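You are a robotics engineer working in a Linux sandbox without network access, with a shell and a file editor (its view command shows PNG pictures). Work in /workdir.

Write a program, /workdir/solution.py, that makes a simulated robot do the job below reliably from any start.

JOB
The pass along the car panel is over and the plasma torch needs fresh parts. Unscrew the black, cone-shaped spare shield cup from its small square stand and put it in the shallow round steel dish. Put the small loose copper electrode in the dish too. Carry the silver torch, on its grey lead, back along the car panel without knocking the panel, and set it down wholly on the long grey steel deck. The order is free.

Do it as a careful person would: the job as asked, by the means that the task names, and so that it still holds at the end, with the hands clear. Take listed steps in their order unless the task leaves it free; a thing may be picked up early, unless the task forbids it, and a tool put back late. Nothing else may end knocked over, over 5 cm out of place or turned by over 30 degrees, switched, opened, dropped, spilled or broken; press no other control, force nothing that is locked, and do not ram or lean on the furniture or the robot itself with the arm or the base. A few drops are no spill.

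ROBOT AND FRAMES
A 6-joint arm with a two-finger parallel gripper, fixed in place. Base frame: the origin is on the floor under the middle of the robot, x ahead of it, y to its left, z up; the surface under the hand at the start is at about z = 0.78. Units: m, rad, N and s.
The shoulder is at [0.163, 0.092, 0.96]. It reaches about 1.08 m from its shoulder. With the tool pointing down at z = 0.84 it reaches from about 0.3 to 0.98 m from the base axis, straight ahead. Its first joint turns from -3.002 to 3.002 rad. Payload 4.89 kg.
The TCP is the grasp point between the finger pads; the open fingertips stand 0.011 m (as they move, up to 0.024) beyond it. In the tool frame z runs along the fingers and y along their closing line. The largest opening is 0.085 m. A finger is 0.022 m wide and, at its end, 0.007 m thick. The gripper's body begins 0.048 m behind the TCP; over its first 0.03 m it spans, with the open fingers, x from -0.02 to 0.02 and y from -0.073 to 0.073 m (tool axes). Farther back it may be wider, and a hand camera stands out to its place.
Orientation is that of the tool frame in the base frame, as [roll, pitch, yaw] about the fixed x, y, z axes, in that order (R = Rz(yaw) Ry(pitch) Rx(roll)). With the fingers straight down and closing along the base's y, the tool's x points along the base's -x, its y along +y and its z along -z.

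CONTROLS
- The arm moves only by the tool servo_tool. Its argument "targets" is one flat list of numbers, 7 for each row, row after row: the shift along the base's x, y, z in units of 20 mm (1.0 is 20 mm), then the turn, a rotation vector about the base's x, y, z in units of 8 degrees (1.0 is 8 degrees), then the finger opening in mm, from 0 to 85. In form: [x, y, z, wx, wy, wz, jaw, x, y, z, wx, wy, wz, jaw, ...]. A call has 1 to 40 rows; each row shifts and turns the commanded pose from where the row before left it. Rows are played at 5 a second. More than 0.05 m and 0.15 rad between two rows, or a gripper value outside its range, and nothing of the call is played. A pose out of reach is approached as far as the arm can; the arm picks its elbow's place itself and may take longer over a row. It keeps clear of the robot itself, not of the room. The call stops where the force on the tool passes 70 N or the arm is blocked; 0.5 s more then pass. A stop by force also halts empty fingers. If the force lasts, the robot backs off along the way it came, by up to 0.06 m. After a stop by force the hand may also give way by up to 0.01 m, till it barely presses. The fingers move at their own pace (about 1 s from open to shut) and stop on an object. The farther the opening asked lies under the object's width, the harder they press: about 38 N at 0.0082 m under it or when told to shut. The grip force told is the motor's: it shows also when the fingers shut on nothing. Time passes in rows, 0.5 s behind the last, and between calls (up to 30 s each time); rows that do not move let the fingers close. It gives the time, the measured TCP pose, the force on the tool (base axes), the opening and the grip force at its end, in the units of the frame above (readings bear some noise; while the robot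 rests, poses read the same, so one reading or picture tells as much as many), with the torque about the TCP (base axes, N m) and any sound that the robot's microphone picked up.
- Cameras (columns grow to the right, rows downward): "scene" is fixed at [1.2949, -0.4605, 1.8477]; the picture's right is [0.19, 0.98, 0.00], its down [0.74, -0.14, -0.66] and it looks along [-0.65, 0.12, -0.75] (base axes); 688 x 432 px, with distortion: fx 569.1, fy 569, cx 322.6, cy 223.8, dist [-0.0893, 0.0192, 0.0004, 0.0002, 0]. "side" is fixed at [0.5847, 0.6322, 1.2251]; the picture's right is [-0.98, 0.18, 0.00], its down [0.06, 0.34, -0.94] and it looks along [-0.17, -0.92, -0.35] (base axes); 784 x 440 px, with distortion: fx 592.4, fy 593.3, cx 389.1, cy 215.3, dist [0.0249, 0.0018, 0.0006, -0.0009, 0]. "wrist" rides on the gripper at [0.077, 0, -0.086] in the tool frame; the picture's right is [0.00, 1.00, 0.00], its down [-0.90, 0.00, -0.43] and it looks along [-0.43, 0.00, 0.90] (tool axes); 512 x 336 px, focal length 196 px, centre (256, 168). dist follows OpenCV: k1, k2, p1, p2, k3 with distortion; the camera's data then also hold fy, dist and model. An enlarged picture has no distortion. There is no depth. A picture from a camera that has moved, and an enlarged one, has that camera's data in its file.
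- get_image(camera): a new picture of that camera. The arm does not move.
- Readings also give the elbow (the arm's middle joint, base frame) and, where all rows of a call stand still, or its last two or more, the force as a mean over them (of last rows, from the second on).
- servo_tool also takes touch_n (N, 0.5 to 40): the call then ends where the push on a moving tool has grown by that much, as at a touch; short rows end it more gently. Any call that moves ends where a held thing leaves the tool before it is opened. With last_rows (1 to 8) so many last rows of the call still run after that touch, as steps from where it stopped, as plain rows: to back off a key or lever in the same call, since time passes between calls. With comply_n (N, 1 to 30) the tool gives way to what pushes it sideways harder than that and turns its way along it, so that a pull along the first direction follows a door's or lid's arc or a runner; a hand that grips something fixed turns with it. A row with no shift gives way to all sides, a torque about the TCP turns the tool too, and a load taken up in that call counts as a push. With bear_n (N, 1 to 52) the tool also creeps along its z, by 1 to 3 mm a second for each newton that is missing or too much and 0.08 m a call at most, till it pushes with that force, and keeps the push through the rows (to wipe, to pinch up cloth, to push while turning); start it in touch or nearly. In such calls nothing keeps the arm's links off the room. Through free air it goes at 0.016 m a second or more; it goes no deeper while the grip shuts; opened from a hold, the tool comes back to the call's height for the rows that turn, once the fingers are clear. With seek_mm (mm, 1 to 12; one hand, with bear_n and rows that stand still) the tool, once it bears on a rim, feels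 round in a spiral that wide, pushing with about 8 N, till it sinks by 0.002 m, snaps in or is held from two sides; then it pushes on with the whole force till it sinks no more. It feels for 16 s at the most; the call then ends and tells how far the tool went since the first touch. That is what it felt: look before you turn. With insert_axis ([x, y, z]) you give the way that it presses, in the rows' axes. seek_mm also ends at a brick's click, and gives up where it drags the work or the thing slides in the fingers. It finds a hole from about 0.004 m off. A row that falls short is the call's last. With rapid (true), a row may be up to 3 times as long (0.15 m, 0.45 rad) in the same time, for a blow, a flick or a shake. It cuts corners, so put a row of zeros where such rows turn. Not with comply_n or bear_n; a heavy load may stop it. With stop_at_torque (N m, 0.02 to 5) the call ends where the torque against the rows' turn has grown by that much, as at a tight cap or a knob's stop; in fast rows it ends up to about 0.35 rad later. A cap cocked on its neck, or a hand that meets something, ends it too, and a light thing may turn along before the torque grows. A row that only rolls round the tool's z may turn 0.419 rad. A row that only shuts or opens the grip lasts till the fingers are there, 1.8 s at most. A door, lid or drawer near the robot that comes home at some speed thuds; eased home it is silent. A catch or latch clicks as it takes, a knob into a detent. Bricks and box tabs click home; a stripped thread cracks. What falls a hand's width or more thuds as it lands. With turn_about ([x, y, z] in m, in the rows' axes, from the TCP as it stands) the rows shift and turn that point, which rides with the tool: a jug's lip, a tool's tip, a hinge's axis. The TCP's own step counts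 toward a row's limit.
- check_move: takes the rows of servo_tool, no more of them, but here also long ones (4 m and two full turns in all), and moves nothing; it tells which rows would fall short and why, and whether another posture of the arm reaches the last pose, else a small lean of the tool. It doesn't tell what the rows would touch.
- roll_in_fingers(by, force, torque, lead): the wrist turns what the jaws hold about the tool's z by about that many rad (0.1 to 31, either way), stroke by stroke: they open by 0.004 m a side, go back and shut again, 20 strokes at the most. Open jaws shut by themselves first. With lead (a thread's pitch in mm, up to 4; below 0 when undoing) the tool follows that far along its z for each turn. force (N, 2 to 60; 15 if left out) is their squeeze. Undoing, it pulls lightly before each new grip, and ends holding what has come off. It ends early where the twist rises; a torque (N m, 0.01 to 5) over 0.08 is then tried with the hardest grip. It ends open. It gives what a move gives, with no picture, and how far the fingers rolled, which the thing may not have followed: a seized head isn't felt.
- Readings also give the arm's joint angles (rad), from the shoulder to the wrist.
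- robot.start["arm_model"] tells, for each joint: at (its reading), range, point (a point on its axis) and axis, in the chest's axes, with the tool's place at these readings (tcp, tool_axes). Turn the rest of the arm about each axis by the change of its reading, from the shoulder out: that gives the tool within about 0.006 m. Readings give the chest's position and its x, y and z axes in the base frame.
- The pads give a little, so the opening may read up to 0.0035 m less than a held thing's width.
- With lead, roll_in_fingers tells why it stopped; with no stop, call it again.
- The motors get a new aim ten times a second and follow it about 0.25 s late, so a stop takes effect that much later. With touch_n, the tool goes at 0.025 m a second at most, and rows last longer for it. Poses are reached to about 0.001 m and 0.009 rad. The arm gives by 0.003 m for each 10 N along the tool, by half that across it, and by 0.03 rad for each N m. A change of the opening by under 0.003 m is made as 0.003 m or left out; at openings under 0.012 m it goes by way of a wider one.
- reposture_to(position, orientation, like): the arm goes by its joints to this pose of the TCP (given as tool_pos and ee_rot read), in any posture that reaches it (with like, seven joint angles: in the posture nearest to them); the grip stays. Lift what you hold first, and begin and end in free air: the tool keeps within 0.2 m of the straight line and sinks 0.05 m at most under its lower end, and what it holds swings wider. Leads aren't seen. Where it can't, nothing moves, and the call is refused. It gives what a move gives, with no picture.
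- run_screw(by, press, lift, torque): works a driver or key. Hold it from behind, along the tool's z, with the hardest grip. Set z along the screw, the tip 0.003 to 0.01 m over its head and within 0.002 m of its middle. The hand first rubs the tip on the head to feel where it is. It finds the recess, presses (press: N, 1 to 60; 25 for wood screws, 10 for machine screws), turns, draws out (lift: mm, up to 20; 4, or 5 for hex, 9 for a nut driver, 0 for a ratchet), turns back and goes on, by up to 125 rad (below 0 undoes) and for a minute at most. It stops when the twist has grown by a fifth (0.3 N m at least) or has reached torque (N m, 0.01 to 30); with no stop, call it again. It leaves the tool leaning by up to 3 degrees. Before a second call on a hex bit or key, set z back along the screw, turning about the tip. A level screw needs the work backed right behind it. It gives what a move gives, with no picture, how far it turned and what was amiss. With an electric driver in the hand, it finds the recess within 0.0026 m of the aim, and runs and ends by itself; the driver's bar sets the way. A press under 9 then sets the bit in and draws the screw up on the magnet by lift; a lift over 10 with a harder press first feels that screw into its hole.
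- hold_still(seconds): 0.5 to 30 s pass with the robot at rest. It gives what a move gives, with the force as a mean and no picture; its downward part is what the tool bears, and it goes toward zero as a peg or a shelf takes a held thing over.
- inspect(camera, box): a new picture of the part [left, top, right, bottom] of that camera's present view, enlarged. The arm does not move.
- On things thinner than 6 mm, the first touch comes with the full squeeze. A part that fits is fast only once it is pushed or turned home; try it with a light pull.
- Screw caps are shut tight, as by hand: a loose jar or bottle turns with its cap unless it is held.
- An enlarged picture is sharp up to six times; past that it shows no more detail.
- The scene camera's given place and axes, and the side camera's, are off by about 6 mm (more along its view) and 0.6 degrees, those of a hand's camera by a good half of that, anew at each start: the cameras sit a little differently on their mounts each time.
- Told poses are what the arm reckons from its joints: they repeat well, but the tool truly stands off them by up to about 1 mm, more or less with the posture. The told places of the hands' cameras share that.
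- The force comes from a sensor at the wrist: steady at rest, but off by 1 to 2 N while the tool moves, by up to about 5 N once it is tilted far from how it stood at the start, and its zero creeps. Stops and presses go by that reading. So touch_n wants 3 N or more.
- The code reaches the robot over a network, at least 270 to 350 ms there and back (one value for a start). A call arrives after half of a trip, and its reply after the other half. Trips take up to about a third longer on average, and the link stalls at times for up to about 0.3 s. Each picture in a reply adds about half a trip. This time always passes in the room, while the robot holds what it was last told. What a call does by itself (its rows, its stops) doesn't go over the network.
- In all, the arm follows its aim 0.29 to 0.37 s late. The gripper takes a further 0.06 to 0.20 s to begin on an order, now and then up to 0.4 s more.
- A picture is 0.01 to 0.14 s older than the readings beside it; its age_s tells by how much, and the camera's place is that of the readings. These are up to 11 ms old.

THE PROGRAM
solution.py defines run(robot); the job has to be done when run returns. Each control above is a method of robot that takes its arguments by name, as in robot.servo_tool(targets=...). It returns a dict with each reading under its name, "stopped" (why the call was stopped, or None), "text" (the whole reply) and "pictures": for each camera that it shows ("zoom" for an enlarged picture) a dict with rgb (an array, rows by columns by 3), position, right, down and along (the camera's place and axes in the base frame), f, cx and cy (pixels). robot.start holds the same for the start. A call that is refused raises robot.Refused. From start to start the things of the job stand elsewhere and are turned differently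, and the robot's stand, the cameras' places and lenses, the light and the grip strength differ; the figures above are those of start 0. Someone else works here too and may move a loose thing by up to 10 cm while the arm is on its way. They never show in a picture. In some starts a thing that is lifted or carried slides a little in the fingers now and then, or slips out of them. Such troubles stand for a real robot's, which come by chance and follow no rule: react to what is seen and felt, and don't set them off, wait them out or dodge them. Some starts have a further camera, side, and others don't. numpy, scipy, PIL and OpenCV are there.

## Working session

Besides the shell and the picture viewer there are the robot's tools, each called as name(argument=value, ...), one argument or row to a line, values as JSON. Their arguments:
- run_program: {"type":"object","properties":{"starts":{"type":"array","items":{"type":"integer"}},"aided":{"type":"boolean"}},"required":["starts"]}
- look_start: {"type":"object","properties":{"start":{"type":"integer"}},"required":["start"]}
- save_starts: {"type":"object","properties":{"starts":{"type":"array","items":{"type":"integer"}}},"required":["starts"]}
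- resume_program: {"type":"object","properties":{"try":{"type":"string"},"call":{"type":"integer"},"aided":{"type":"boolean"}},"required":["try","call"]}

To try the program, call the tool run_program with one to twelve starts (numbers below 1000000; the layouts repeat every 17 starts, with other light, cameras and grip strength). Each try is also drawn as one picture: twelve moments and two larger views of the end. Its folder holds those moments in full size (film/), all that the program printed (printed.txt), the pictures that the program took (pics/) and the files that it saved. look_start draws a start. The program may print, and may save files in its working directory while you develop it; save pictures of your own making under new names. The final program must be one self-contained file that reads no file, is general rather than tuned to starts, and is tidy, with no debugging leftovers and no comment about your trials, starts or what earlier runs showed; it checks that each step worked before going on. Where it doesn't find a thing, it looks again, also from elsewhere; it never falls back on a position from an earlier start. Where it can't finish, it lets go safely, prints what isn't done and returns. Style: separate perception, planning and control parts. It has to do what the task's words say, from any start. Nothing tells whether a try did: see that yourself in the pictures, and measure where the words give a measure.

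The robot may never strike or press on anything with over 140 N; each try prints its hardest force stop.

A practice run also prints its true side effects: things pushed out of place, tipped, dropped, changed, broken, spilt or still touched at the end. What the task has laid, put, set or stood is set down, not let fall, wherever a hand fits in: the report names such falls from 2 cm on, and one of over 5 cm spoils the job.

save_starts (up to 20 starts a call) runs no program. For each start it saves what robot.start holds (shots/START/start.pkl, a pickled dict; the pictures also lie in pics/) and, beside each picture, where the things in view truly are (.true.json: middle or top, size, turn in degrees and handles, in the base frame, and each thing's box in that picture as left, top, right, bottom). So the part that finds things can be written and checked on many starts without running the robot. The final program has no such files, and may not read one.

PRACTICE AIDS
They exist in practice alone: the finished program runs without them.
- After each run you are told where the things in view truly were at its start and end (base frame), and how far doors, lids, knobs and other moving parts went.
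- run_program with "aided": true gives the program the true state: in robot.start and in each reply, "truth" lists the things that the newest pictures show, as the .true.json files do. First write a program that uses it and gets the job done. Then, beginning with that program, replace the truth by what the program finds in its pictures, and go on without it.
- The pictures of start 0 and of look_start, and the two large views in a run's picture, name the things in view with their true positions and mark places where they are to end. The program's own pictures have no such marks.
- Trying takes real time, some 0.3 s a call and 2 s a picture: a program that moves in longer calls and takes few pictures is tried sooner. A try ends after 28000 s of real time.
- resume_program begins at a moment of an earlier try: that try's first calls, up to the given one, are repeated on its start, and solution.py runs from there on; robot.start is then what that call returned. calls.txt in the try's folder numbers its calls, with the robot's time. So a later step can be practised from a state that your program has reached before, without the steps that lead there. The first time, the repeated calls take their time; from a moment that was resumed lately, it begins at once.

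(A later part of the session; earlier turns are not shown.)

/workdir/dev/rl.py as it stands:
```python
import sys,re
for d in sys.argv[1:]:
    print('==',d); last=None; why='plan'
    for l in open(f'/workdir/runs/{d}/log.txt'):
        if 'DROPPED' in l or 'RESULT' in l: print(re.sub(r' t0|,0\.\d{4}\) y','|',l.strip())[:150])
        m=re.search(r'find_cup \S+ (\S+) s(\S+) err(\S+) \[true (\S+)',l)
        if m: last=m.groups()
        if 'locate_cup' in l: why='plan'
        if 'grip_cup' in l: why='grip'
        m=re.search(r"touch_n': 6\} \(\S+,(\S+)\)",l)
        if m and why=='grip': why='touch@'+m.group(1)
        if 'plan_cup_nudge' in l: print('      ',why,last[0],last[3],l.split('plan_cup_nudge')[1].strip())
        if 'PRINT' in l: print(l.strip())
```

View /workdir/dev/a.png

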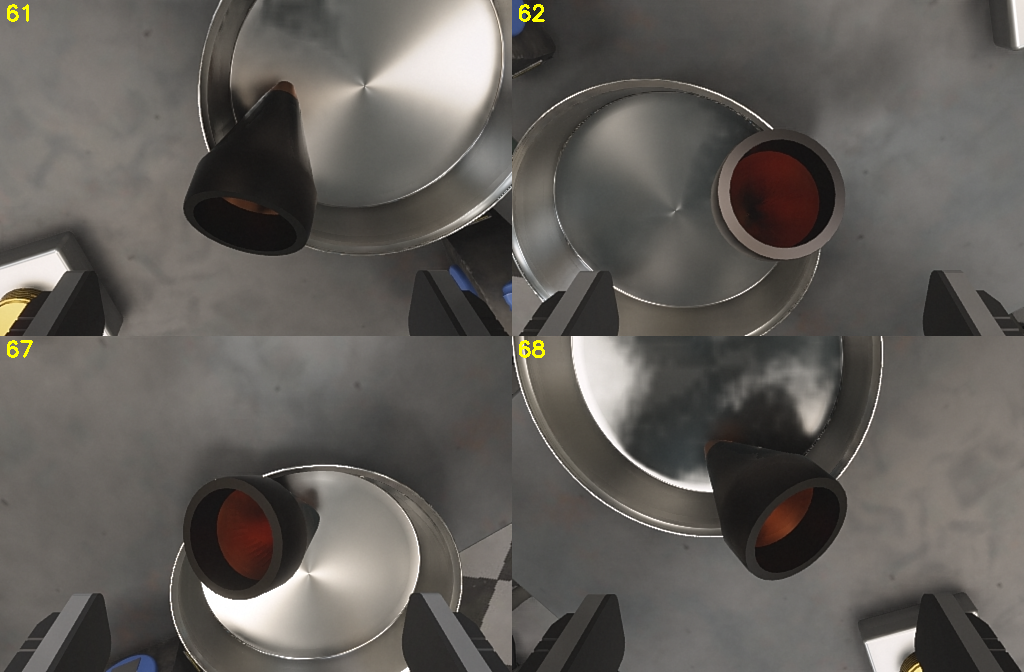

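run_program(
  starts=[0,1,3,4,6,8,9,10,12,13,14,15],
  aided=true,
)

```text
start 0: the program ran to its end; ended at 550 s after 222 calls; force stops 0; side effects: none; picture: runs/032_start0/film.png
truly, at the start (base frame, m): left cup stand middle [0.624, -0.083, 0.797], turned 135.0 degrees; spare shield cup middle [0.624, -0.083, 0.84], turned 135.0 degrees; steel parts dish middle [0.481, 0.054, 0.801], turned -135.0 degrees; spare electrode middle [0.789, -0.247, 0.785], turned -92.0 degrees; plasma torch middle [0.227, -0.636, 0.871], turned 133.0 degrees; steel deck top [1.068, -0.502, 0.78], turned 135.0 degrees; near right strap nut middle [0.527, -0.465, 0.812], turned 135.0 degrees; near right strap middle [0.554, -0.466, 0.805], turned to -0.0 degrees (shut 0.0, open 50.0); shield cup middle [0.309, -0.558, 0.809], turned 133.0 degrees
truly, at the end (base frame, m): left cup stand middle [0.626, -0.083, 0.797], turned 136.0 degrees; spare shield cup middle [0.486, 0.049, 0.811], turned 80.0 degrees; steel parts dish middle [0.478, 0.054, 0.801], turned -137.0 degrees; spare electrode middle [0.789, -0.247, 0.785], turned -92.0 degrees; plasma torch middle [0.227, -0.636, 0.871], turned 133.0 degrees; steel deck top [1.068, -0.502, 0.78], turned 135.0 degrees; tape measure middle [0.571, 0.154, 0.813], turned -145.0 degrees
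truly, parts that move: near right strap turns from 0 (shut) to 50 (open) degrees: -0 at the start, -0 to -0 on the way, -0 at the end

start 1: the program ran to its end; ended at 954 s after 384 calls; force stops 0; side effects: none; picture: runs/032_start1/film.png
truly, at the start (base frame, m): left cup stand middle [0.668, -0.039, 0.797], turned 135.0 degrees; spare shield cup middle [0.668, -0.039, 0.84], turned 135.0 degrees; steel parts dish middle [0.766, 0.053, 0.801], turned -49.0 degrees; spare electrode middle [0.83, -0.194, 0.785], turned -134.0 degrees; plasma torch middle [0.262, -0.6, 0.871], turned 133.0 degrees; steel deck top [1.103, -0.467, 0.78], turned 135.0 degrees; tape measure middle [0.615, 0.198, 0.813], turned -145.0 degrees
truly, at the end (base frame, m): left cup stand middle [0.667, -0.039, 0.797], turned 136.0 degrees; spare shield cup middle [0.777, 0.056, 0.811], turned 160.0 degrees; steel parts dish middle [0.772, 0.06, 0.801], turned -51.0 degrees; spare electrode middle [0.83, -0.194, 0.785], turned -134.0 degrees; plasma torch middle [0.262, -0.6, 0.871], turned 133.0 degrees; steel deck top [1.103, -0.467, 0.78], turned 135.0 degrees; tape measure middle [0.615, 0.198, 0.813], turned -145.0 degrees
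truly, parts that move: near right strap turns from 0 (shut) to 50 (open) degrees: -0 at the start, -0 to -0 on the way, -0 at the end
495 2 the cup lies too close to other things
699 3 the place is out of reach, or there is no room for the hand
726 3 the place is out of reach, or there is no room for the hand

start 3: the program ran to its end; ended at 446 s after 195 calls; force stops 0; side effects: none; picture: runs/032_start3/film.png
truly, at the start (base frame, m): left cup stand middle [0.607, -0.1, 0.797], turned 135.0 degrees; spare shield cup middle [0.607, -0.1, 0.84], turned 135.0 degrees; steel parts dish middle [0.798, 0.037, 0.801], turned -40.0 degrees; spare electrode middle [0.772, -0.241, 0.785], turned -31.0 degrees; plasma torch middle [0.262, -0.6, 0.871], turned 133.0 degrees; steel deck top [1.103, -0.467, 0.78], turned 135.0 degrees; near right strap nut middle [0.562, -0.429, 0.812], turned 135.0 degrees; near right strap middle [0.589, -0.43, 0.805], turned to -0.0 degrees (shut 0.0, open 50.0)
truly, at the end (base frame, m): left cup stand middle [0.608, -0.1, 0.797], turned 135.0 degrees; spare shield cup middle [0.815, 0.044, 0.831], turned -89.0 degrees; steel parts dish middle [0.798, 0.038, 0.801], turned -40.0 degrees; spare electrode middle [0.772, -0.241, 0.785], turned -31.0 degrees; plasma torch middle [0.262, -0.6, 0.871], turned 133.0 degrees; steel deck top [1.103, -0.467, 0.78], turned 135.0 degrees; tape measure middle [0.554, 0.137, 0.813], turned -145.0 degrees
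truly, parts that move: near right strap turns from 0 (shut) to 50 (open) degrees: -0 at the start, -0 to -0 on the way, -0 at the end

start 4: the program ran to its end; ended at 482 s after 208 calls; force stops 0; side effects: none; picture: runs/032_start4/film.png
truly, at the start (base frame, m): left cup stand middle [0.682, -0.095, 0.797], turned 135.0 degrees; spare shield cup middle [0.682, -0.095, 0.84], turned 135.0 degrees; steel parts dish middle [0.689, 0.067, 0.801], turned 135.0 degrees; spare electrode middle [0.763, -0.059, 0.785], turned 28.0 degrees; plasma torch middle [0.262, -0.671, 0.871], turned 133.0 degrees; steel deck top [1.103, -0.537, 0.78], turned 135.0 degrees; near right strap nut middle [0.562, -0.5, 0.812], turned 135.0 degrees; near right strap middle [0.589, -0.501, 0.805], turned to -0.0 degrees (shut 0.0, open 50.0); shield cup middle [0.344, -0.594, 0.809], turned 133.0 degrees
truly, at the end (base frame, m): left cup stand middle [0.682, -0.095, 0.797], turned 135.0 degrees; spare shield cup middle [0.696, 0.097, 0.811], turned -89.0 degrees; steel parts dish middle [0.688, 0.094, 0.801], turned 119.0 degrees; spare electrode middle [0.811, -0.079, 0.785], turned 54.0 degrees; plasma torch middle [0.262, -0.671, 0.871], turned 133.0 degrees; steel deck top [1.103, -0.537, 0.78], turned 135.0 degrees; tape measure middle [0.624, 0.156, 0.813], turned -137.0 degrees
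truly, parts that move: near right strap turns from 0 (shut) to 50 (open) degrees: -0 at the start, -0 to -0 on the way, -0 at the end

start 6: the program ran to its end; ended at 615 s after 250 calls; force stops 0; side effects: none; picture: runs/032_start6/film.png
truly, at the start (base frame, m): left cup stand middle [0.646, -0.132, 0.797], turned 135.0 degrees; spare shield cup middle [0.646, -0.132, 0.84], turned 135.0 degrees; steel parts dish middle [0.75, -0.026, 0.801], turned -51.0 degrees; spare electrode middle [0.706, 0.174, 0.785], turned 0.0 degrees; plasma torch middle [0.298, -0.636, 0.871], turned 133.0 degrees; steel deck top [1.138, -0.502, 0.78], turned 135.0 degrees; tape measure middle [0.592, 0.105, 0.813], turned -145.0 degrees
truly, at the end (base frame, m): left cup stand middle [0.645, -0.132, 0.797], turned 136.0 degrees; spare shield cup middle [0.759, -0.025, 0.811], turned 30.0 degrees; steel parts dish middle [0.751, -0.026, 0.801], turned -51.0 degrees; spare electrode middle [0.706, 0.174, 0.785], turned 0.0 degrees; plasma torch middle [0.298, -0.636, 0.871], turned 133.0 degrees; steel deck top [1.138, -0.502, 0.78], turned 135.0 degrees; tape measure middle [0.592, 0.105, 0.813], turned -145.0 degrees
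truly, parts that move: near right strap turns from 0 (shut) to 50 (open) degrees: -0 at the start, -0 to -0 on the way, -0 at the end

start 8: the program ran to its end; ended at 462 s after 205 calls; force stops 0; side effects: cup peg/cap on the floor; picture: runs/032_start8/film.png
truly, at the start (base frame, m): left cup stand middle [0.617, -0.221, 0.797], turned 135.0 degrees; spare shield cup middle [0.617, -0.221, 0.84], turned 135.0 degrees; steel parts dish middle [0.624, -0.058, 0.801], turned 135.0 degrees; spare electrode middle [0.808, -0.137, 0.785], turned 95.0 degrees; plasma torch middle [0.227, -0.636, 0.871], turned 133.0 degrees; steel deck top [1.068, -0.502, 0.78], turned 135.0 degrees; tape measure middle [0.563, 0.016, 0.813], turned -145.0 degrees
truly, at the end (base frame, m): left cup stand middle [0.617, -0.222, 0.797], turned 136.0 degrees; spare shield cup middle [0.42, -0.241, 0.017], turned -6.0 degrees; steel parts dish middle [0.624, -0.058, 0.801], turned 135.0 degrees; spare electrode middle [0.808, -0.137, 0.785], turned 95.0 degrees; plasma torch middle [0.227, -0.636, 0.871], turned 133.0 degrees; tape measure middle [0.563, 0.016, 0.813], turned -145.0 degrees
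truly, parts that move: near right strap turns from 0 (shut) to 50 (open) degrees: -0 at the start, -0 to -0 on the way, -0 at the end; near left strap turns from 0 (shut) to 50 (open) degrees: 0 at the start, 0 to 0 on the way, 0 at the end
210 0 the cup is not seen on the deck
291 0 the cup is not seen on the deck
370 0 the cup is not seen on the deck
450 0 the cup is not seen on the deck

start 9: the program ran to its end; ended at 289 s after 118 calls; force stops 0; side effects: spare shield cup was let fall 4 cm into its place; picture: runs/032_start9/film.png
truly, at the start (base frame, m): left cup stand middle [0.681, -0.144, 0.797], turned 135.0 degrees; spare shield cup middle [0.681, -0.144, 0.84], turned 135.0 degrees; steel parts dish middle [0.688, 0.019, 0.801], turned 135.0 degrees; spare electrode middle [0.879, 0.029, 0.785], turned -160.0 degrees; plasma torch middle [0.298, -0.565, 0.871], turned 133.0 degrees; steel deck top [1.138, -0.431, 0.78], turned 135.0 degrees; shield cup middle [0.379, -0.488, 0.809], turned 133.0 degrees
truly, at the end (base frame, m): left cup stand middle [0.681, -0.143, 0.797], turned 135.0 degrees; spare shield cup middle [0.721, -0.074, 0.817], turned -163.0 degrees; steel parts dish middle [0.688, 0.019, 0.801], turned 135.0 degrees; spare electrode middle [0.879, 0.029, 0.785], turned -160.0 degrees; plasma torch middle [0.298, -0.565, 0.871], turned 133.0 degrees; steel deck top [1.138, -0.431, 0.78], turned 135.0 degrees; tape measure middle [0.628, 0.094, 0.813], turned -145.0 degrees; near right strap middle [0.625, -0.395, 0.805], turned to -0.0 degrees (shut 0.0, open 50.0)
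truly, parts that move: near right strap turns from 0 (shut) to 50 (open) degrees: -0 at the start, -0 to -0 on the way, -0 at the end
159 0 the cup is no longer between the fingers
200 0 the cup is no longer between the fingers
240 0 the cup is no longer between the fingers
280 0 the cup is no longer between the fingers

start 10: the program ran to its end; ended at 445 s after 177 calls; force stops 1, the hardest at 70 N; side effects: cup peg/cap was dropped, not set down; spare shield cup was let fall 9 cm into its place; picture: runs/032_start10/film.png
truly, at the start (base frame, m): left cup stand middle [0.574, -0.133, 0.797], turned 135.0 degrees; spare shield cup middle [0.574, -0.133, 0.84], turned 135.0 degrees; steel parts dish middle [0.581, 0.03, 0.801], turned 135.0 degrees; spare electrode middle [0.774, 0.048, 0.785], turned 163.0 degrees; plasma torch middle [0.227, -0.636, 0.871], turned 133.0 degrees; steel deck top [1.068, -0.502, 0.78], turned 135.0 degrees; shield cup middle [0.309, -0.558, 0.809], turned 133.0 degrees; near right strap nut middle [0.527, -0.465, 0.812], turned 135.0 degrees; near right strap middle [0.554, -0.466, 0.805], turned to -0.0 degrees (shut 0.0, open 50.0)
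truly, at the end (base frame, m): left cup stand middle [0.575, -0.133, 0.797], turned 136.0 degrees; spare shield cup middle [0.568, -0.054, 0.797], turned -92.0 degrees; steel parts dish middle [0.58, 0.03, 0.801], turned 134.0 degrees; spare electrode middle [0.774, 0.048, 0.785], turned 163.0 degrees; plasma torch middle [0.227, -0.636, 0.871], turned 133.0 degrees; steel deck top [1.068, -0.502, 0.78], turned 135.0 degrees; tape measure middle [0.521, 0.104, 0.813], turned -145.0 degrees; near right strap nut middle [0.527, -0.465, 0.812], turned 135.0 degrees; near right strap middle [0.554, -0.466, 0.805], turned to -0.0 degrees (shut 0.0, open 50.0)
truly, parts that move: near right strap turns from 0 (shut) to 50 (open) degrees: -0 at the start, -0 to -0 on the way, -0 at the end
 take_cup
    self.nudge_cup()
    ~~~~~~~~~~~~~~^^
  File "solution.py", line 1771, in g
    _log(f.__name__,*[x for x in a if isinstance(x,str)]); return f(s,*a,**k)
                                                                  ~^^^^^^^^^^
  File "solution.py", line 1554, in nudge_cup
    arm.rise_to(HOVER_Z, speed=0.05)
    ~~~~~~~~~~~^^^^^^^^^^^^^^^^^^^^^
  File "solution.py", line 1167, in rise_to
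    self.move_z(straight, **options)
    ~~~~~~~~~~~^^^^^^^^^^^^^^^^^^^^^
  File "solution.py", line 1161, in move_z
    self.move(self.pose.at(z), **options)
    ~~~~~~~~~^^^^^^^^^^^^^^^^^^^^^^^^^^^^
  File "solution.py", line 1158, in move
    raise trouble(f"the hand {stopped or 'fell short of its goal'}")
<run_path>.Collision: the hand stopped in row 3: the force on the tool passed its limit at 70 N (the readings are from after the stop); the commanded pose is now the measured one

start 12: the program ran to its end; ended at 596 s after 257 calls; force stops 0; side effects: none; picture: runs/032_start12/film.png
truly, at the start (base frame, m): left cup stand middle [0.646, -0.179, 0.797], turned 135.0 degrees; spare shield cup middle [0.646, -0.179, 0.84], turned 135.0 degrees; steel parts dish middle [0.653, -0.016, 0.801], turned 135.0 degrees; spare electrode middle [0.782, -0.03, 0.785], turned 95.0 degrees; plasma torch middle [0.298, -0.636, 0.871], turned 133.0 degrees; steel deck top [1.138, -0.502, 0.78], turned 135.0 degrees; near right strap nut middle [0.598, -0.465, 0.812], turned 135.0 degrees
truly, at the end (base frame, m): left cup stand middle [0.645, -0.178, 0.797], turned 135.0 degrees; spare shield cup middle [0.666, -0.016, 0.811], turned 57.0 degrees; steel parts dish middle [0.653, -0.016, 0.801], turned 134.0 degrees; spare electrode middle [0.782, -0.03, 0.785], turned 95.0 degrees; plasma torch middle [0.298, -0.636, 0.871], turned 133.0 degrees; steel deck top [1.138, -0.502, 0.78], turned 135.0 degrees; tape measure middle [0.592, 0.058, 0.813], turned -145.0 degrees
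truly, parts that move: near right strap turns from 0 (shut) to 50 (open) degrees: -0 at the start, -0 to -0 on the way, -0 at the end

start 13: the program ran to its end; ended at 236 s after 98 calls; force stops 0; side effects: none; picture: runs/032_start13/film.png
truly, at the start (base frame, m): left cup stand middle [0.58, -0.184, 0.797], turned 135.0 degrees; spare shield cup middle [0.58, -0.184, 0.84], turned 135.0 degrees; steel parts dish middle [0.641, -0.02, 0.801], turned 51.0 degrees; spare electrode middle [0.82, -0.109, 0.785], turned 119.0 degrees; plasma torch middle [0.227, -0.636, 0.871], turned 133.0 degrees; steel deck top [1.068, -0.502, 0.78], turned 135.0 degrees; tape measure middle [0.527, 0.053, 0.813], turned -145.0 degrees
truly, at the end (base frame, m): left cup stand middle [0.579, -0.184, 0.797], turned 135.0 degrees; spare shield cup middle [0.585, -0.16, 0.845], turned -31.0 degrees; steel parts dish middle [0.641, -0.02, 0.801], turned 51.0 degrees; spare electrode middle [0.82, -0.109, 0.785], turned 119.0 degrees; plasma torch middle [0.227, -0.636, 0.871], turned 133.0 degrees; tape measure middle [0.527, 0.053, 0.813], turned -145.0 degrees; near right strap nut middle [0.527, -0.465, 0.812], turned 135.0 degrees; near right strap middle [0.554, -0.466, 0.805], turned to -0.0 degrees (shut 0.0, open 50.0)
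truly, parts that move: near right strap turns from 0 (shut) to 50 (open) degrees: -0 at the start, -0 to -0 on the way, -0 at the end
137 0 the place is out of reach, or there is no room for the hand
166 0 the place is out of reach, or there is no room for the hand
194 0 the place is out of reach, or there is no room for the hand
222 0 the place is out of reach, or there is no room for the hand

start 14: the program ran to its end; ended at 430 s after 203 calls; force stops 0; side effects: cup peg/cap on the floor; picture: runs/032_start14/film.png
truly, at the start (base frame, m): left cup stand middle [0.71, 0.003, 0.797], turned 135.0 degrees; spare shield cup middle [0.71, 0.003, 0.84], turned 135.0 degrees; steel parts dish middle [0.757, 0.149, 0.801], turned -138.0 degrees; spare electrode middle [0.935, 0.025, 0.785], turned -11.0 degrees; plasma torch middle [0.298, -0.565, 0.871], turned 133.0 degrees; steel deck top [1.138, -0.431, 0.78], turned 135.0 degrees; tape measure middle [0.657, 0.24, 0.813], turned -145.0 degrees
truly, at the end (base frame, m): left cup stand middle [0.71, 0.003, 0.797], turned 135.0 degrees; spare shield cup middle [0.754, 0.552, 0.017], turned -3.0 degrees; steel parts dish middle [0.757, 0.15, 0.801], turned -138.0 degrees; spare electrode middle [0.936, 0.024, 0.785], turned -17.0 degrees; plasma torch middle [0.298, -0.565, 0.871], turned 133.0 degrees; steel deck top [1.138, -0.431, 0.78], turned 135.0 degrees; tape measure middle [0.657, 0.24, 0.813], turned -145.0 degrees
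truly, parts that move: near right strap turns from 0 (shut) to 50 (open) degrees: -0 at the start, -0 to -0 on the way, -0 at the end; near left strap turns from 0 (shut) to 50 (open) degrees: 0 at the start, 0 to 0 on the way, 0 at the end
189 0 the cup is not seen on the deck
267 0 the cup is not seen on the deck
342 0 the cup is not seen on the deck
418 0 the cup is not seen on the deck

start 15: the program ran to its end; ended at 433 s after 204 calls; force stops 0; side effects: cup peg/cap on the floor; picture: runs/032_start15/film.png
truly, at the start (base frame, m): left cup stand middle [0.689, -0.152, 0.797], turned 135.0 degrees; spare shield cup middle [0.689, -0.152, 0.84], turned 135.0 degrees; steel parts dish middle [0.697, 0.011, 0.801], turned 135.0 degrees; spare electrode middle [0.842, -0.028, 0.785], turned -104.0 degrees; plasma torch middle [0.333, -0.6, 0.871], turned 133.0 degrees; tape measure middle [0.636, 0.085, 0.813], turned -145.0 degrees
truly, at the end (base frame, m): left cup stand middle [0.69, -0.152, 0.797], turned 136.0 degrees; spare shield cup middle [0.316, 0.058, 0.017], turned -52.0 degrees; steel parts dish middle [0.697, 0.011, 0.801], turned 135.0 degrees; spare electrode middle [0.842, -0.028, 0.785], turned -104.0 degrees; plasma torch middle [0.333, -0.6, 0.871], turned 133.0 degrees; tape measure middle [0.636, 0.085, 0.813], turned -145.0 degrees
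truly, parts that move: near right strap turns from 0 (shut) to 50 (open) degrees: -0 at the start, -0 to -0 on the way, -0 at the end
197 0 the cup is not seen on the deck
274 0 the cup is not seen on the deck
348 0 the cup is not seen on the deck
422 0 the cup is not seen on the deck
```

```bash
cd /workdir && wc -l src/*.py && python3 dev/rl.py 032_start10 032_start9 032_start13 | cut -c1-220
```

```text
   70 src/a_head.py
  121 src/b_view.py
  113 src/c_deck.py
  138 src/d_outline.py
  217 src/e_parts.py
  154 src/f_scene.py
  273 src/g_plan.py
  130 src/h_arm.py
  500 src/i_job.py
 1716 total
== 032_start10
131.2 DROPPED 0 from 0.866 up cup (0.059,0.096|114.0 t109 dish (0.129,0.222|135.0| stand (0.240,0.103|135.0|
165.2 RESULT ok 0 flat cup (0.058,0.095|114.0 t108 dish (0.129,0.222|135.0| stand (0.240,0.103|135.0|
196.1 DROPPED 1 from 0.925 lying cup (0.235,0.167|-112.0 t109 dish (0.129,0.221|134.0| stand (0.240,0.103|136.0|
229.3 RESULT ok 0 flat cup (0.235,0.166|-112.0 t109 dish (0.129,0.221|134.0| stand (0.240,0.103|136.0|
251.6 DROPPED 2 from 0.922 lying cup (0.190,0.157|-108.0 t109 dish (0.129,0.221|134.0| stand (0.240,0.102|136.0|
       plan lying11 (0.190,0.157,0.7970) cone 0.033 (0.198,0.170,0.8495) -> (0.180,0.142,0.7974) 0.0s
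       plan lying13 (0.190,0.159,0.7970) cone 0.033 (0.197,0.171,0.8495) -> (0.181,0.142,0.7974) 0.0s
       plan lying17 (0.190,0.155,0.7970) cone 0.033 (0.196,0.168,0.8495) -> (0.180,0.139,0.7974) 0.0s
       plan lying14 (0.186,0.157,0.7970) cone 0.033 (0.193,0.170,0.8495) -> (0.175,0.141,0.7974) 0.0s
== 032_start9
128.7 DROPPED 0 from 0.866 up cup (0.302,0.147|-163.0| dish (0.213,0.189|135.0| stand (0.322,0.070|135.0|
159.3 PRINT 0 the cup is no longer between the fingers
200.4 PRINT 0 the cup is no longer between the fingers
240.5 PRINT 0 the cup is no longer between the fingers
280.2 PRINT 0 the cup is no longer between the fingers
289.2 RESULT FAIL cup (0.302,0.147|-163.0| dish (0.213,0.189|135.0| stand (0.322,0.070|135.0|
== 032_start13
124.0 DROPPED 0 from 0.864 up cup (0.267,0.090|-31.0 t20 dish (0.207,0.229|51.0| stand (0.279,0.069|135.0|
137.1 PRINT 0 the place is out of reach, or there is no room for the hand
165.6 PRINT 0 the place is out of reach, or there is no room for the hand
193.7 PRINT 0 the place is out of reach, or there is no room for the hand
222.2 PRINT 0 the place is out of reach, or there is no room for the hand
235.5 RESULT FAIL cup (0.267,0.090|-31.0 t20 dish (0.207,0.229|51.0| stand (0.279,0.069|135.0|
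```

```bash
cd /workdir && cat src/i_job.py
```

```text
# ---------------------------------------------------------------------------------------------
# Control: the job
# ---------------------------------------------------------------------------------------------
@dataclass
class Load:
    """A part in the fingers."""
    name: str
    hang: float  # how far it hangs under the TCP
    gap: float  # the gap that it was taken with
    taper: float = 0.0  # how far it slides for each metre that the gap shrinks
    swing: float = 0.0  # how much lower it can slide and swing while the gap stays the same
    ahead: float = 0.0  # how far its middle lies ahead of the TCP

    def check(self, gap):
        if gap < 0.6 * self.gap:
            raise Setback(f"the {self.name} has slipped out of the fingers")

    def hang_at(self, gap):
        """How far it may hang at most, now that the fingers have this gap."""
        shrink = self.gap - gap
        slide = CUP_SKIRT - 0.006 + self.taper * shrink if self.taper and shrink > 0.001 else 0.0
        return self.hang + self.swing + slide


class Job:
    ATTEMPTS = 5
    # Azimuth and lean (degrees) of the views on a sweep; radius, height and turn (degrees) of each sweep.
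    STATIONS = ((-80, -8), (-60, -8), (-40, -8), (-15, -8), (15, -8), (-5, -32))
    SWEEPS = ((0.56, SURVEY_Z + 0.01, 0), (0.61, SURVEY_Z + 0.07, 10))
    # Turn (degrees), push that holds the loose stand by friction (N), and whether to try lifting afterwards.
    STROKES = ((288, 40, False), (292, 6, True), (96, 6, True), (48, 50, False), (288, 6, True), (256, 6, True))

    def __init__(self, robot):
        self.arm, self.refusal = Arm(robot), robot.Refused
        self.scene = self.route = None
        self.strokes = list(self.STROKES)
        self.dish_in_doubt = False

    # ----- looking ---------------------------------------------------------------------------
    def sweep(self, radius, z, turn):
        """Pictures of the work place from an arc about the robot."""
        self.arm.rise_to(z)
        views = []
        for azimuth, lean in np.radians(np.add(self.STATIONS, (turn, 0))):
            self.arm.move(Pose(radius * direction(azimuth), azimuth + np.pi, lean).at(z))
            views.append(self.arm.look())
        return views

    def look_round(self):
        """Sweep until both the deck and the torch are seen."""
        views = []
        for radius, z, turn in self.SWEEPS:
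            views += self.sweep(radius, z, turn)
            if self.scene is None:
                deck = find_deck(views)
                self.scene = deck and Scene(deck)
            if self.scene and self.scene.see_torch(views, radius * direction(np.radians(-35)), 0.6):
                break
        return views

    def scan_deck(self, closer=False):
        """Pictures along the deck; the closer ones are taken from both of its sides."""
        deck, views = self.scene.deck, []
        facing = self.arm.reach.inner_heading(deck.end, deck.angle + np.pi / 2)
        if closer:
            stations = [(along, heading, SURVEY_Z - 0.1) for heading, order in ((facing, 1), (facing + np.pi, -1))
                        for along in (0.1, 0.28, 0.46, 0.64)[::order]]
        else:
            stations = [(along, facing, SURVEY_Z) for along in (0.43, 0.16)]
        for along, heading, z in stations:
            place = self.arm.reach.drawn_in(deck.point(along, 0, z) + 0.035 * direction(heading))
            self.hover(Pose(place, heading), z)
            views.append(self.arm.look())
        return views

    def circle_dish(self):
        """Slanting pictures that show what lies under the dish's rim, on its outside."""
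        reach, dish, views = self.arm.reach, self.scene.dish, []
        for turn in np.radians([-135, -45, 45, 135]) if dish else []:
            heading = reach.inward(dish.centre) + turn
            self.hover(Pose(reach.drawn_in(at_height(dish.centre + 0.13 * direction(heading), HOVER_Z)), heading))
            views.append(self.arm.look())
        return views

    def search(self, name, see):
        """Look for a thing from here, then along the deck, then round the dish, then along the deck more closely."""
        self.arm.rise_to(HOVER_Z + 0.08)
        for look in (lambda: [self.arm.look()], self.scan_deck, self.circle_dish, lambda: self.scan_deck(closer=True)):
            views = look()
            if views and see(views):
                return
        raise Missing(f"the {name} is not seen on the deck")

    def survey(self):
        views = self.look_round()
        if self.scene is None:
            raise Setback("the deck is not seen")
        scene, above = self.scene, self.scan_deck()
        scene.deck = fit_deck_edges(views + above, scene.deck)
        for see in (scene.see_dish, scene.see_cup, scene.see_electrode):
            see(above) or see(views + above)
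        scene.see_clutter(views + above)

    def make_sure_of_dish(self):
        if self.scene.dish is None or self.dish_in_doubt:
            self.search("dish", self.scene.see_dish)
            self.dish_in_doubt = False

    def check_dish(self):
        """Look into the dish from two sides, or until both parts are seen in it."""
        scene, arm = self.scene, self.arm
        wanted = [name for name in ("electrode", "cup") if name != "cup" or not scene.cup_screwed_on]
        for turn in (0, np.pi / 2):
            heading = self.arm.reach.inner_heading(scene.dish.centre, arm.heading + turn) if turn else arm.heading
            self.hover(Pose(scene.dish.centre - 0.04 * direction(heading), heading), HOVER_Z + 0.04)
            if not scene.see_dish([arm.look()], 0.13):
                self.search("dish", scene.see_dish)
                continue
            views = [arm.look_closely(at_height(scene.dish.centre, DISH_RIM_Z), 0.1)]
            if "cup" in wanted and scene.see_cup(views):
                wanted.remove("cup")
            if "electrode" in wanted and scene.see_electrode(views):
                wanted.remove("electrode")
            if not wanted:
                return
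        for name in wanted:
            if scene.in_dish(getattr(scene, name)):
                setattr(scene, name, None)

    # ----- moving ----------------------------------------------------------------------------
    def hover(self, pose, z=HOVER_Z):
        """Go over everything to a place above the pose."""
        arm, obstacles = self.arm, self.scene.obstacles()
        z = min(max(z, travel_height(pose.position, pose.position, FINGERTIP, obstacles)), arm.reach.ceiling(pose))
        if z < pose.position[2]:
            raise Setback("the place is out of reach")
        arm.rise_to(max(z, travel_height(arm.position, pose.position, FINGERTIP, obstacles)))
        arm.move(Pose(arm.reach.drawn_in(at_height(pose.position, arm.position[2])), pose.heading))
        if pose.lean or np.linalg.norm(pose.at(z).position - arm.position) > 0.003:
            arm.move(pose.at(z))

    def grip(self, name, least, most):
        self.arm.set_jaw(0)
        if not least < self.arm.gap < most:
            trouble = Setback if self.arm.gap < most else NoRoom
            raise trouble(f"the fingers shut to {1000 * self.arm.gap:.0f} mm on the {name}")

    def release(self, z):
        """Open a little, so as to touch nothing beside, and draw up."""
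        self.arm.set_jaw(min(self.arm.gap + 0.016, OPEN_JAW))
        self.arm.rise_to(max(z, self.arm.position[2] + 0.03), speed=0.08)
        self.arm.set_jaw(OPEN_JAW)

    def let_go(self):
        """After a setback: set down whatever is still held, and get the hand clear."""
        arm = self.arm
        try:
            arm.wait(4)
            if arm.jaw == 0 and arm.gap > 0.005 and arm.lower_to_touch(DECK_Z + FINGERTIP, 5):
                arm.ease_to(arm.weightless)
            self.release(max(HOVER_Z, arm.position[2] + 0.06))
        except (Setback, Collision, self.refusal) as setback:
            print(f"Could not draw back: {setback}")

    def carry(self, load, pose):
        """Carry a part to above the pose, as low as is safe, feeling on the way that it is still held."""
        scene, arm = self.scene, self.arm
        for _ in range(40):
            load.check(arm.gap)
            via, z = plan_carry(arm.position, pose.position, load.hang_at(arm.gap), scene.obstacles(load.name),
                                scene.deck)
            if arm.position[2] < z - 0.003 or arm.pose.lean:
                arm.rise_to(z, speed=0.04)
            elif level_distance(arm.position, pose.position) > 0.003 or abs(wrap(pose.heading - arm.heading)) > 0.03:
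                target = arm.position + (via - arm.position) * 0.04 / max(level_distance(arm.position, via), 0.04)
                arm.move(Pose(target, pose.heading).at(max(z, arm.position[2] - 0.03)), speed=0.05)
            else:
                return
        raise Setback(f"the {load.name} did not arrive")

    def put_in_dish(self, load):
        scene, arm = self.scene, self.arm

        def plan():
            return plan_drop(scene, load.name, load.hang, load.gap + 0.016, load.ahead, arm.heading, arm.reach)

        for _ in range(self.ATTEMPTS):
            expected = scene.dish.centre
            self.carry(load, plan())
            if not scene.see_dish([arm.look()], 0.13):
                self.search("dish", scene.see_dish)
            elif level_distance(expected, scene.dish.centre) < 0.015:
                break
        else:
            raise Setback("the dish does not stay in place")
        drop = plan()
        self.carry(load, drop)
        arm.lower_to_touch(drop.position[2] - 0.008, 4)
        load.check(arm.gap)
        if arm.position[2] > DISH_FLOOR_Z + load.hang_at(arm.gap) + 0.014:
            raise Setback(f"the {load.name} met something above the dish's floor")
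        self.release(HOVER_Z + 0.04)
        self.check_dish()

    # ----- the electrode ---------------------------------------------------------------------
    def electrode_stays(self, half, tolerance):
        """Look closely; tells whether the electrode still waits about where it was last seen."""
        scene, before = self.scene, self.scene.electrode.centre
        if not scene.see_electrode([self.arm.look_closely(before, half)], 0.1):
            scene.electrode = None
            return False
        return level_distance(before, scene.electrode.centre) < tolerance and not scene.electrode_placed()

    def reach_electrode(self):
        """Bring the open fingers down to the electrode, looking on the way down that it still lies there."""
        scene, arm = self.scene, self.arm
        for _ in range(self.ATTEMPTS):
            if scene.electrode is None:
                self.search("electrode", scene.see_electrode)
            if scene.electrode_placed():
                return False
            self.hover(plan_electrode_grasp(scene, arm.reach))
            if not self.electrode_stays(0.06, 0.025):
                continue
            grasp = plan_electrode_grasp(scene, arm.reach, like=arm.pose)
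            sighted, arm.jaw = scene.electrode.centre, ELECTRODE_JAW
            arm.move(grasp.at(min(arm.position[2], arm.reach.ceiling(grasp))))
            arm.move(grasp.at(grasp.position[2] + 0.025), touch_n=6)
            if self.electrode_stays(0.035, 0.012):
                grasp.position += at_height(scene.electrode.centre - sighted, 0.0)
                arm.move(grasp, touch_n=5)
                return True
        raise Setback("the electrode does not stay in place")

    def grip_electrode(self):
        """Shut on the electrode. If it lies behind the fingers, slide back to it first, and out again with it."""
        arm, start = self.arm, self.arm.pose
        back = float((start.position - self.scene.electrode.centre) @ direction(start.heading)) - 0.003
        self.scene.electrode = None
        if back > 0.005:
            arm.try_move(Pose(start.position - back * direction(start.heading), start.heading), 0.02, touch_n=15)
        self.grip("electrode", 0.007, 0.028)
        if back > 0.005:
            arm.move(start.at(start.position[2] + 0.002), speed=0.02)
        return Load("electrode", ELECTRODE_HANG + ELECTRODE_LENGTH / 2 * np.sin(start.lean), arm.gap)

    def move_electrode(self):
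        self.make_sure_of_dish()
        if self.reach_electrode():
            self.put_in_dish(self.grip_electrode())
        else:
            self.check_dish()

    # ----- the cup ---------------------------------------------------------------------------
    def locate_cup(self):
        """Look at the cup from opposite sides, until both pictures show it in one place."""
        scene, arm = self.scene, self.arm
        for turns in np.radians([(25, -155), (25, -155), (115, -65), (70, -110), (115, -65)]):
            if scene.cup is None:
                self.search("cup", scene.see_cup)
            middle, views = scene.cup.centre, []
            for turn in turns:
                self.hover(Pose(middle, arm.reach.inward(middle) + turn))
                views.append(arm.look_closely(middle, 0.075))
            if scene.pin_cup(views) and level_distance(scene.cup.centre, middle) < 0.02:
                return
        raise Setback("the cup is not seen in the same place twice")

    def grip_cup(self, grasp):
        arm, cup = self.arm, self.scene.cup
        arm.jaw = CUP_JAW
        arm.move(grasp.at(arm.position[2]))
        arm.try_move(grasp, touch_n=6)
        arm.wait()
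        arm.weightless = arm.upward_force
        if arm.position[2] > max(grasp.position[2] + 0.005, cup.point(CUP_SKIRT)[2] + 0.012):
            raise NoRoom("the hand met something on its way down to the cup")
        if self.scene.cup_has_moved(arm.look(masked=False)):
            raise Setback("the cup is no longer between the fingers")
        self.grip("cup", 2 * CUP_R - 0.004, 2 * CUP_R + 0.004)
        if cup.upright:
            return Load("cup", CUP_HANG, arm.gap, taper=(CUP_NECK - CUP_SKIRT) / (CUP_R - CUP_NECK_R) / 2)
        return Load("cup", FINGERTIP + 0.002, arm.gap, swing=CUP_HEIGHT - 0.012,
                    ahead=float((cup.point(CUP_HEIGHT / 2) - arm.position) @ direction(arm.heading)))

    def comes_off(self, load):
        """Lift the cup; if the stand comes with it, as weight or picture tell, set both down again."""
        scene, arm = self.scene, self.arm
        seat = arm.position
        self.strokes.insert(0, (0, 0, True))
        scene.cup_screwed_on = False
        arm.move_z(seat[2] + 0.014, speed=0.02)
        arm.wait(3)
        if arm.gap < load.gap - 0.002:
            raise Setback("the cup slid in the fingers as it was lifted")
        weight = arm.weightless - arm.upward_force
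        if weight < 3.0:
            return True
        if weight < 4.2:
            self.carry(load, Pose(seat - 0.04 * direction(arm.heading), arm.heading))
            if scene.see_stand([arm.look()], 0.015):
                return True
            self.carry(load, Pose(seat, arm.heading))
        self.strokes.pop(0)
        scene.cup_screwed_on = True
        arm.lower_to_touch(seat[2], 5)
        return False

    def unscrew_cup(self):
        """Turn the cup stroke by stroke; ends with it held clear of the stand."""
        arm, seat = self.arm, self.scene.cup.mouth + CUP_HANG * UP
        while self.strokes:
            load = self.grip_cup(Pose(seat, arm.reach.inward(seat) - np.radians(155)))
            angle, press, try_lifting = self.strokes.pop(0)
            stopped = angle and arm.twist(np.radians(angle), press)
            if stopped:
                raise Setback(f"the cup did not turn: {stopped}")
            if try_lifting and self.comes_off(load):
                return load
            arm.set_jaw(CUP_JAW)
            arm.move_z(seat[2] + 0.012)
        raise Setback("the cup does not come off its stand")

    def nudge_cup(self):
        """Push or roll the lying cup with the shut fingertips, away from what it lies against."""
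        arm, nudge = self.arm, plan_cup_nudge(self.scene, self.arm.reach)
        self.hover(nudge.start)
        arm.set_jaw(0)
        arm.move_z(nudge.start.position[2] + 0.012, touch_n=4)
        if not nudge.rolls:
            arm.try_move(nudge.start, touch_n=4)
            arm.try_move(Pose(arm.position + nudge.shift, nudge.start.heading), touch_n=6)
        elif arm.lower_to_touch(nudge.start.position[2] - 0.012, 3):
            arm.play([(nudge.shift / 9, np.zeros(3))] * 9, bear_n=4)
        self.scene.cup = nudge.result
        arm.rise_to(HOVER_Z, speed=0.05)
        arm.set_jaw(OPEN_JAW)

    def take_cup(self):
        """Get the cup into the fingers, wherever it is; returns None if it is in the dish already."""
        scene = self.scene
        for _ in range(self.ATTEMPTS):
            self.locate_cup()
            if scene.cup_on_stand():
                return self.unscrew_cup()
            if scene.cup_placed():
                return None
            try:
                grasp = plan_cup_grasp(scene, self.arm.reach)
                self.hover(grasp)
                return self.grip_cup(grasp)
            except NoRoom:
                if scene.cup.upright:
                    raise
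                self.release(HOVER_Z)
                self.nudge_cup()
        raise Setback("the cup lies too close to other things")

    def move_cup(self):
        self.make_sure_of_dish()
        load = self.take_cup()
        if load:
            self.scene.cup = None
            self.put_in_dish(load)
        else:
            self.check_dish()

    # ----- the torch -------------------------------------------------------------------------
    def check_torch(self, near, angle):
        """Look at the torch from its side; it counts as unknown unless it is seen."""
        views = []
        for ahead in (0.07, 0.0):
            place = self.arm.reach.drawn_in(at_height(near + ahead * direction(angle), SURVEY_Z - 0.02))
            self.hover(Pose(place, self.arm.reach.inner_heading(place, angle + np.pi / 2)), place[2])
            views.append(self.arm.look())
        self.scene.torch = None
        return self.scene.see_torch(views, near, 0.15)

    def reach_torch(self):
        """Bring the open fingers round the grip block, looking from just above that it still stands there."""
        scene, arm = self.scene, self.arm
        for _ in range(self.ATTEMPTS):
            near, angle = (scene.torch.centre, scene.torch.angle) if scene.torch else (arm.position, arm.heading)
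            if not self.check_torch(near, angle):
                self.look_round()
                if scene.torch is None:
                    raise Missing("the torch is not seen standing anywhere")
                continue
            torch = scene.torch
            if scene.torch_on_deck():
                return False
            arm.jaw = TORCH_JAW
            arm.move(Pose(torch.centre, torch.angle).at(BLOCK_TOP_Z + 0.08))
            block = find_block(arm.look(masked=False), torch.centre, torch.angle, [BLOCK_TOP_Z])
            if block and level_distance(block.centre, torch.centre) < 0.014:
                arm.move(Pose((block.centre + torch.centre) / 2, torch.angle).at(BLOCK_TOP_Z + 0.035))
                arm.move_z(TORCH_GRIP_Z, touch_n=6)
                return True
        raise Setback("the torch does not stay in place")

    def block_height(self):
        """How far the grip block's top stands above the TCP, or None where it is not made out."""
        tcp = self.arm.position
        block = find_block(self.arm.look(masked=False), tcp, self.arm.heading, tcp[2] + np.arange(-0.02, 0.036, 0.002))
        return block and block.centre[2] - tcp[2]

    def grip_torch(self):
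        self.arm.wait()
        self.arm.weightless = self.arm.upward_force
        self.grip("torch", BLOCK_WIDTH - 0.004, BLOCK_WIDTH + 0.005)
        return self.block_height()

    def set_torch_down(self):
        if not self.arm.lower_to_touch(TORCH_GRIP_Z - 0.01, 10):
            raise Setback("nothing bears the torch here")
        self.arm.ease_to(self.arm.weightless - 3)

    def move_torch(self):
        scene, arm = self.scene, self.arm
        if self.route is None:
            self.note_changes()
        if not self.reach_torch():
            return
        self.route = self.route or plan_torch_route(scene)
        scene.torch = None
        seated, slid = self.grip_torch(), 0.0
        for index, point in enumerate(self.route.ahead_of(arm.position)):
            if slid > 0.014 and point[2] <= TORCH_LOW:
                self.set_torch_down()
                arm.set_jaw(arm.gap + 0.008)
                arm.move_z(TORCH_GRIP_Z, touch_n=6)
                seated, slid = self.grip_torch(), 0.0
                arm.move_z(TORCH_GRIP_Z + TORCH_LOW, speed=0.04)
            if index == 0:
                arm.move_z(TORCH_GRIP_Z + point[2], speed=0.04)
            else:
                arm.move(Pose(point + (TORCH_GRIP_Z + slid) * UP, self.route.heading), touch_n=25)
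            if arm.gap < BLOCK_WIDTH - 0.006:
                raise Setback("the torch has slipped out of the fingers")
            height = self.block_height()
            if None not in (seated, height):
                slid = max(0.0, seated - height - 0.004)
        self.set_torch_down()
        arm.set_jaw(TORCH_JAW)
        self.release(BLOCK_TOP_Z + 0.1)
        self.check_torch(arm.position, arm.heading)

    def note_changes(self):
        """See afresh what stands on the deck."""
        scene, views = self.scene, self.scan_deck()
        scene.see_dish(views)
        if scene.stand:
            scene.see_stand(views, 0.12)
        scene.see_clutter(views)

    # ----- the whole -------------------------------------------------------------------------
    def attempt(self, what, step):
        """Try a step, and let go if it fails; tells whether trying again could help."""
        try:
            step()
        except (Setback, self.refusal) as setback:
            print(f"While trying to {what}: {setback}.")
            self.let_go()
            self.dish_in_doubt = True
            return not isinstance(setback, Missing)
        return True

    def work(self, goals):
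        self.attempt("survey the work place", self.survey)
        for _ in range(2 if self.scene else 0):
            for what, step, done in goals:
                for _ in range(self.ATTEMPTS):
                    if done(self.scene) or not self.attempt(what, step):
                        break
            if self.scene.dish:
                self.attempt("look into the dish", self.check_dish)
            if all(done(self.scene) for _, _, done in goals):
                break
        self.attempt("draw back", lambda: self.arm.rise_to(SURVEY_Z))

    def run(self):
        goals = (("put the electrode in the dish", self.move_electrode, Scene.electrode_placed),
                 ("put the cup in the dish", self.move_cup, Scene.cup_placed),
                 ("set the torch on the deck", self.move_torch, Scene.torch_on_deck))
        try:
            self.work(goals)
        except Collision as collision:
            print(f"Giving up: {collision}.")
            self.let_go()
        left = [what for what, _, done in goals if not (self.scene and done(self.scene))]
        if left:
            print(f"Not done: {'; '.join(left)}.")
        else:
            print("Cup and electrode are in the dish, the torch is on the deck.")


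def run(robot):
    Job(robot).run()
```

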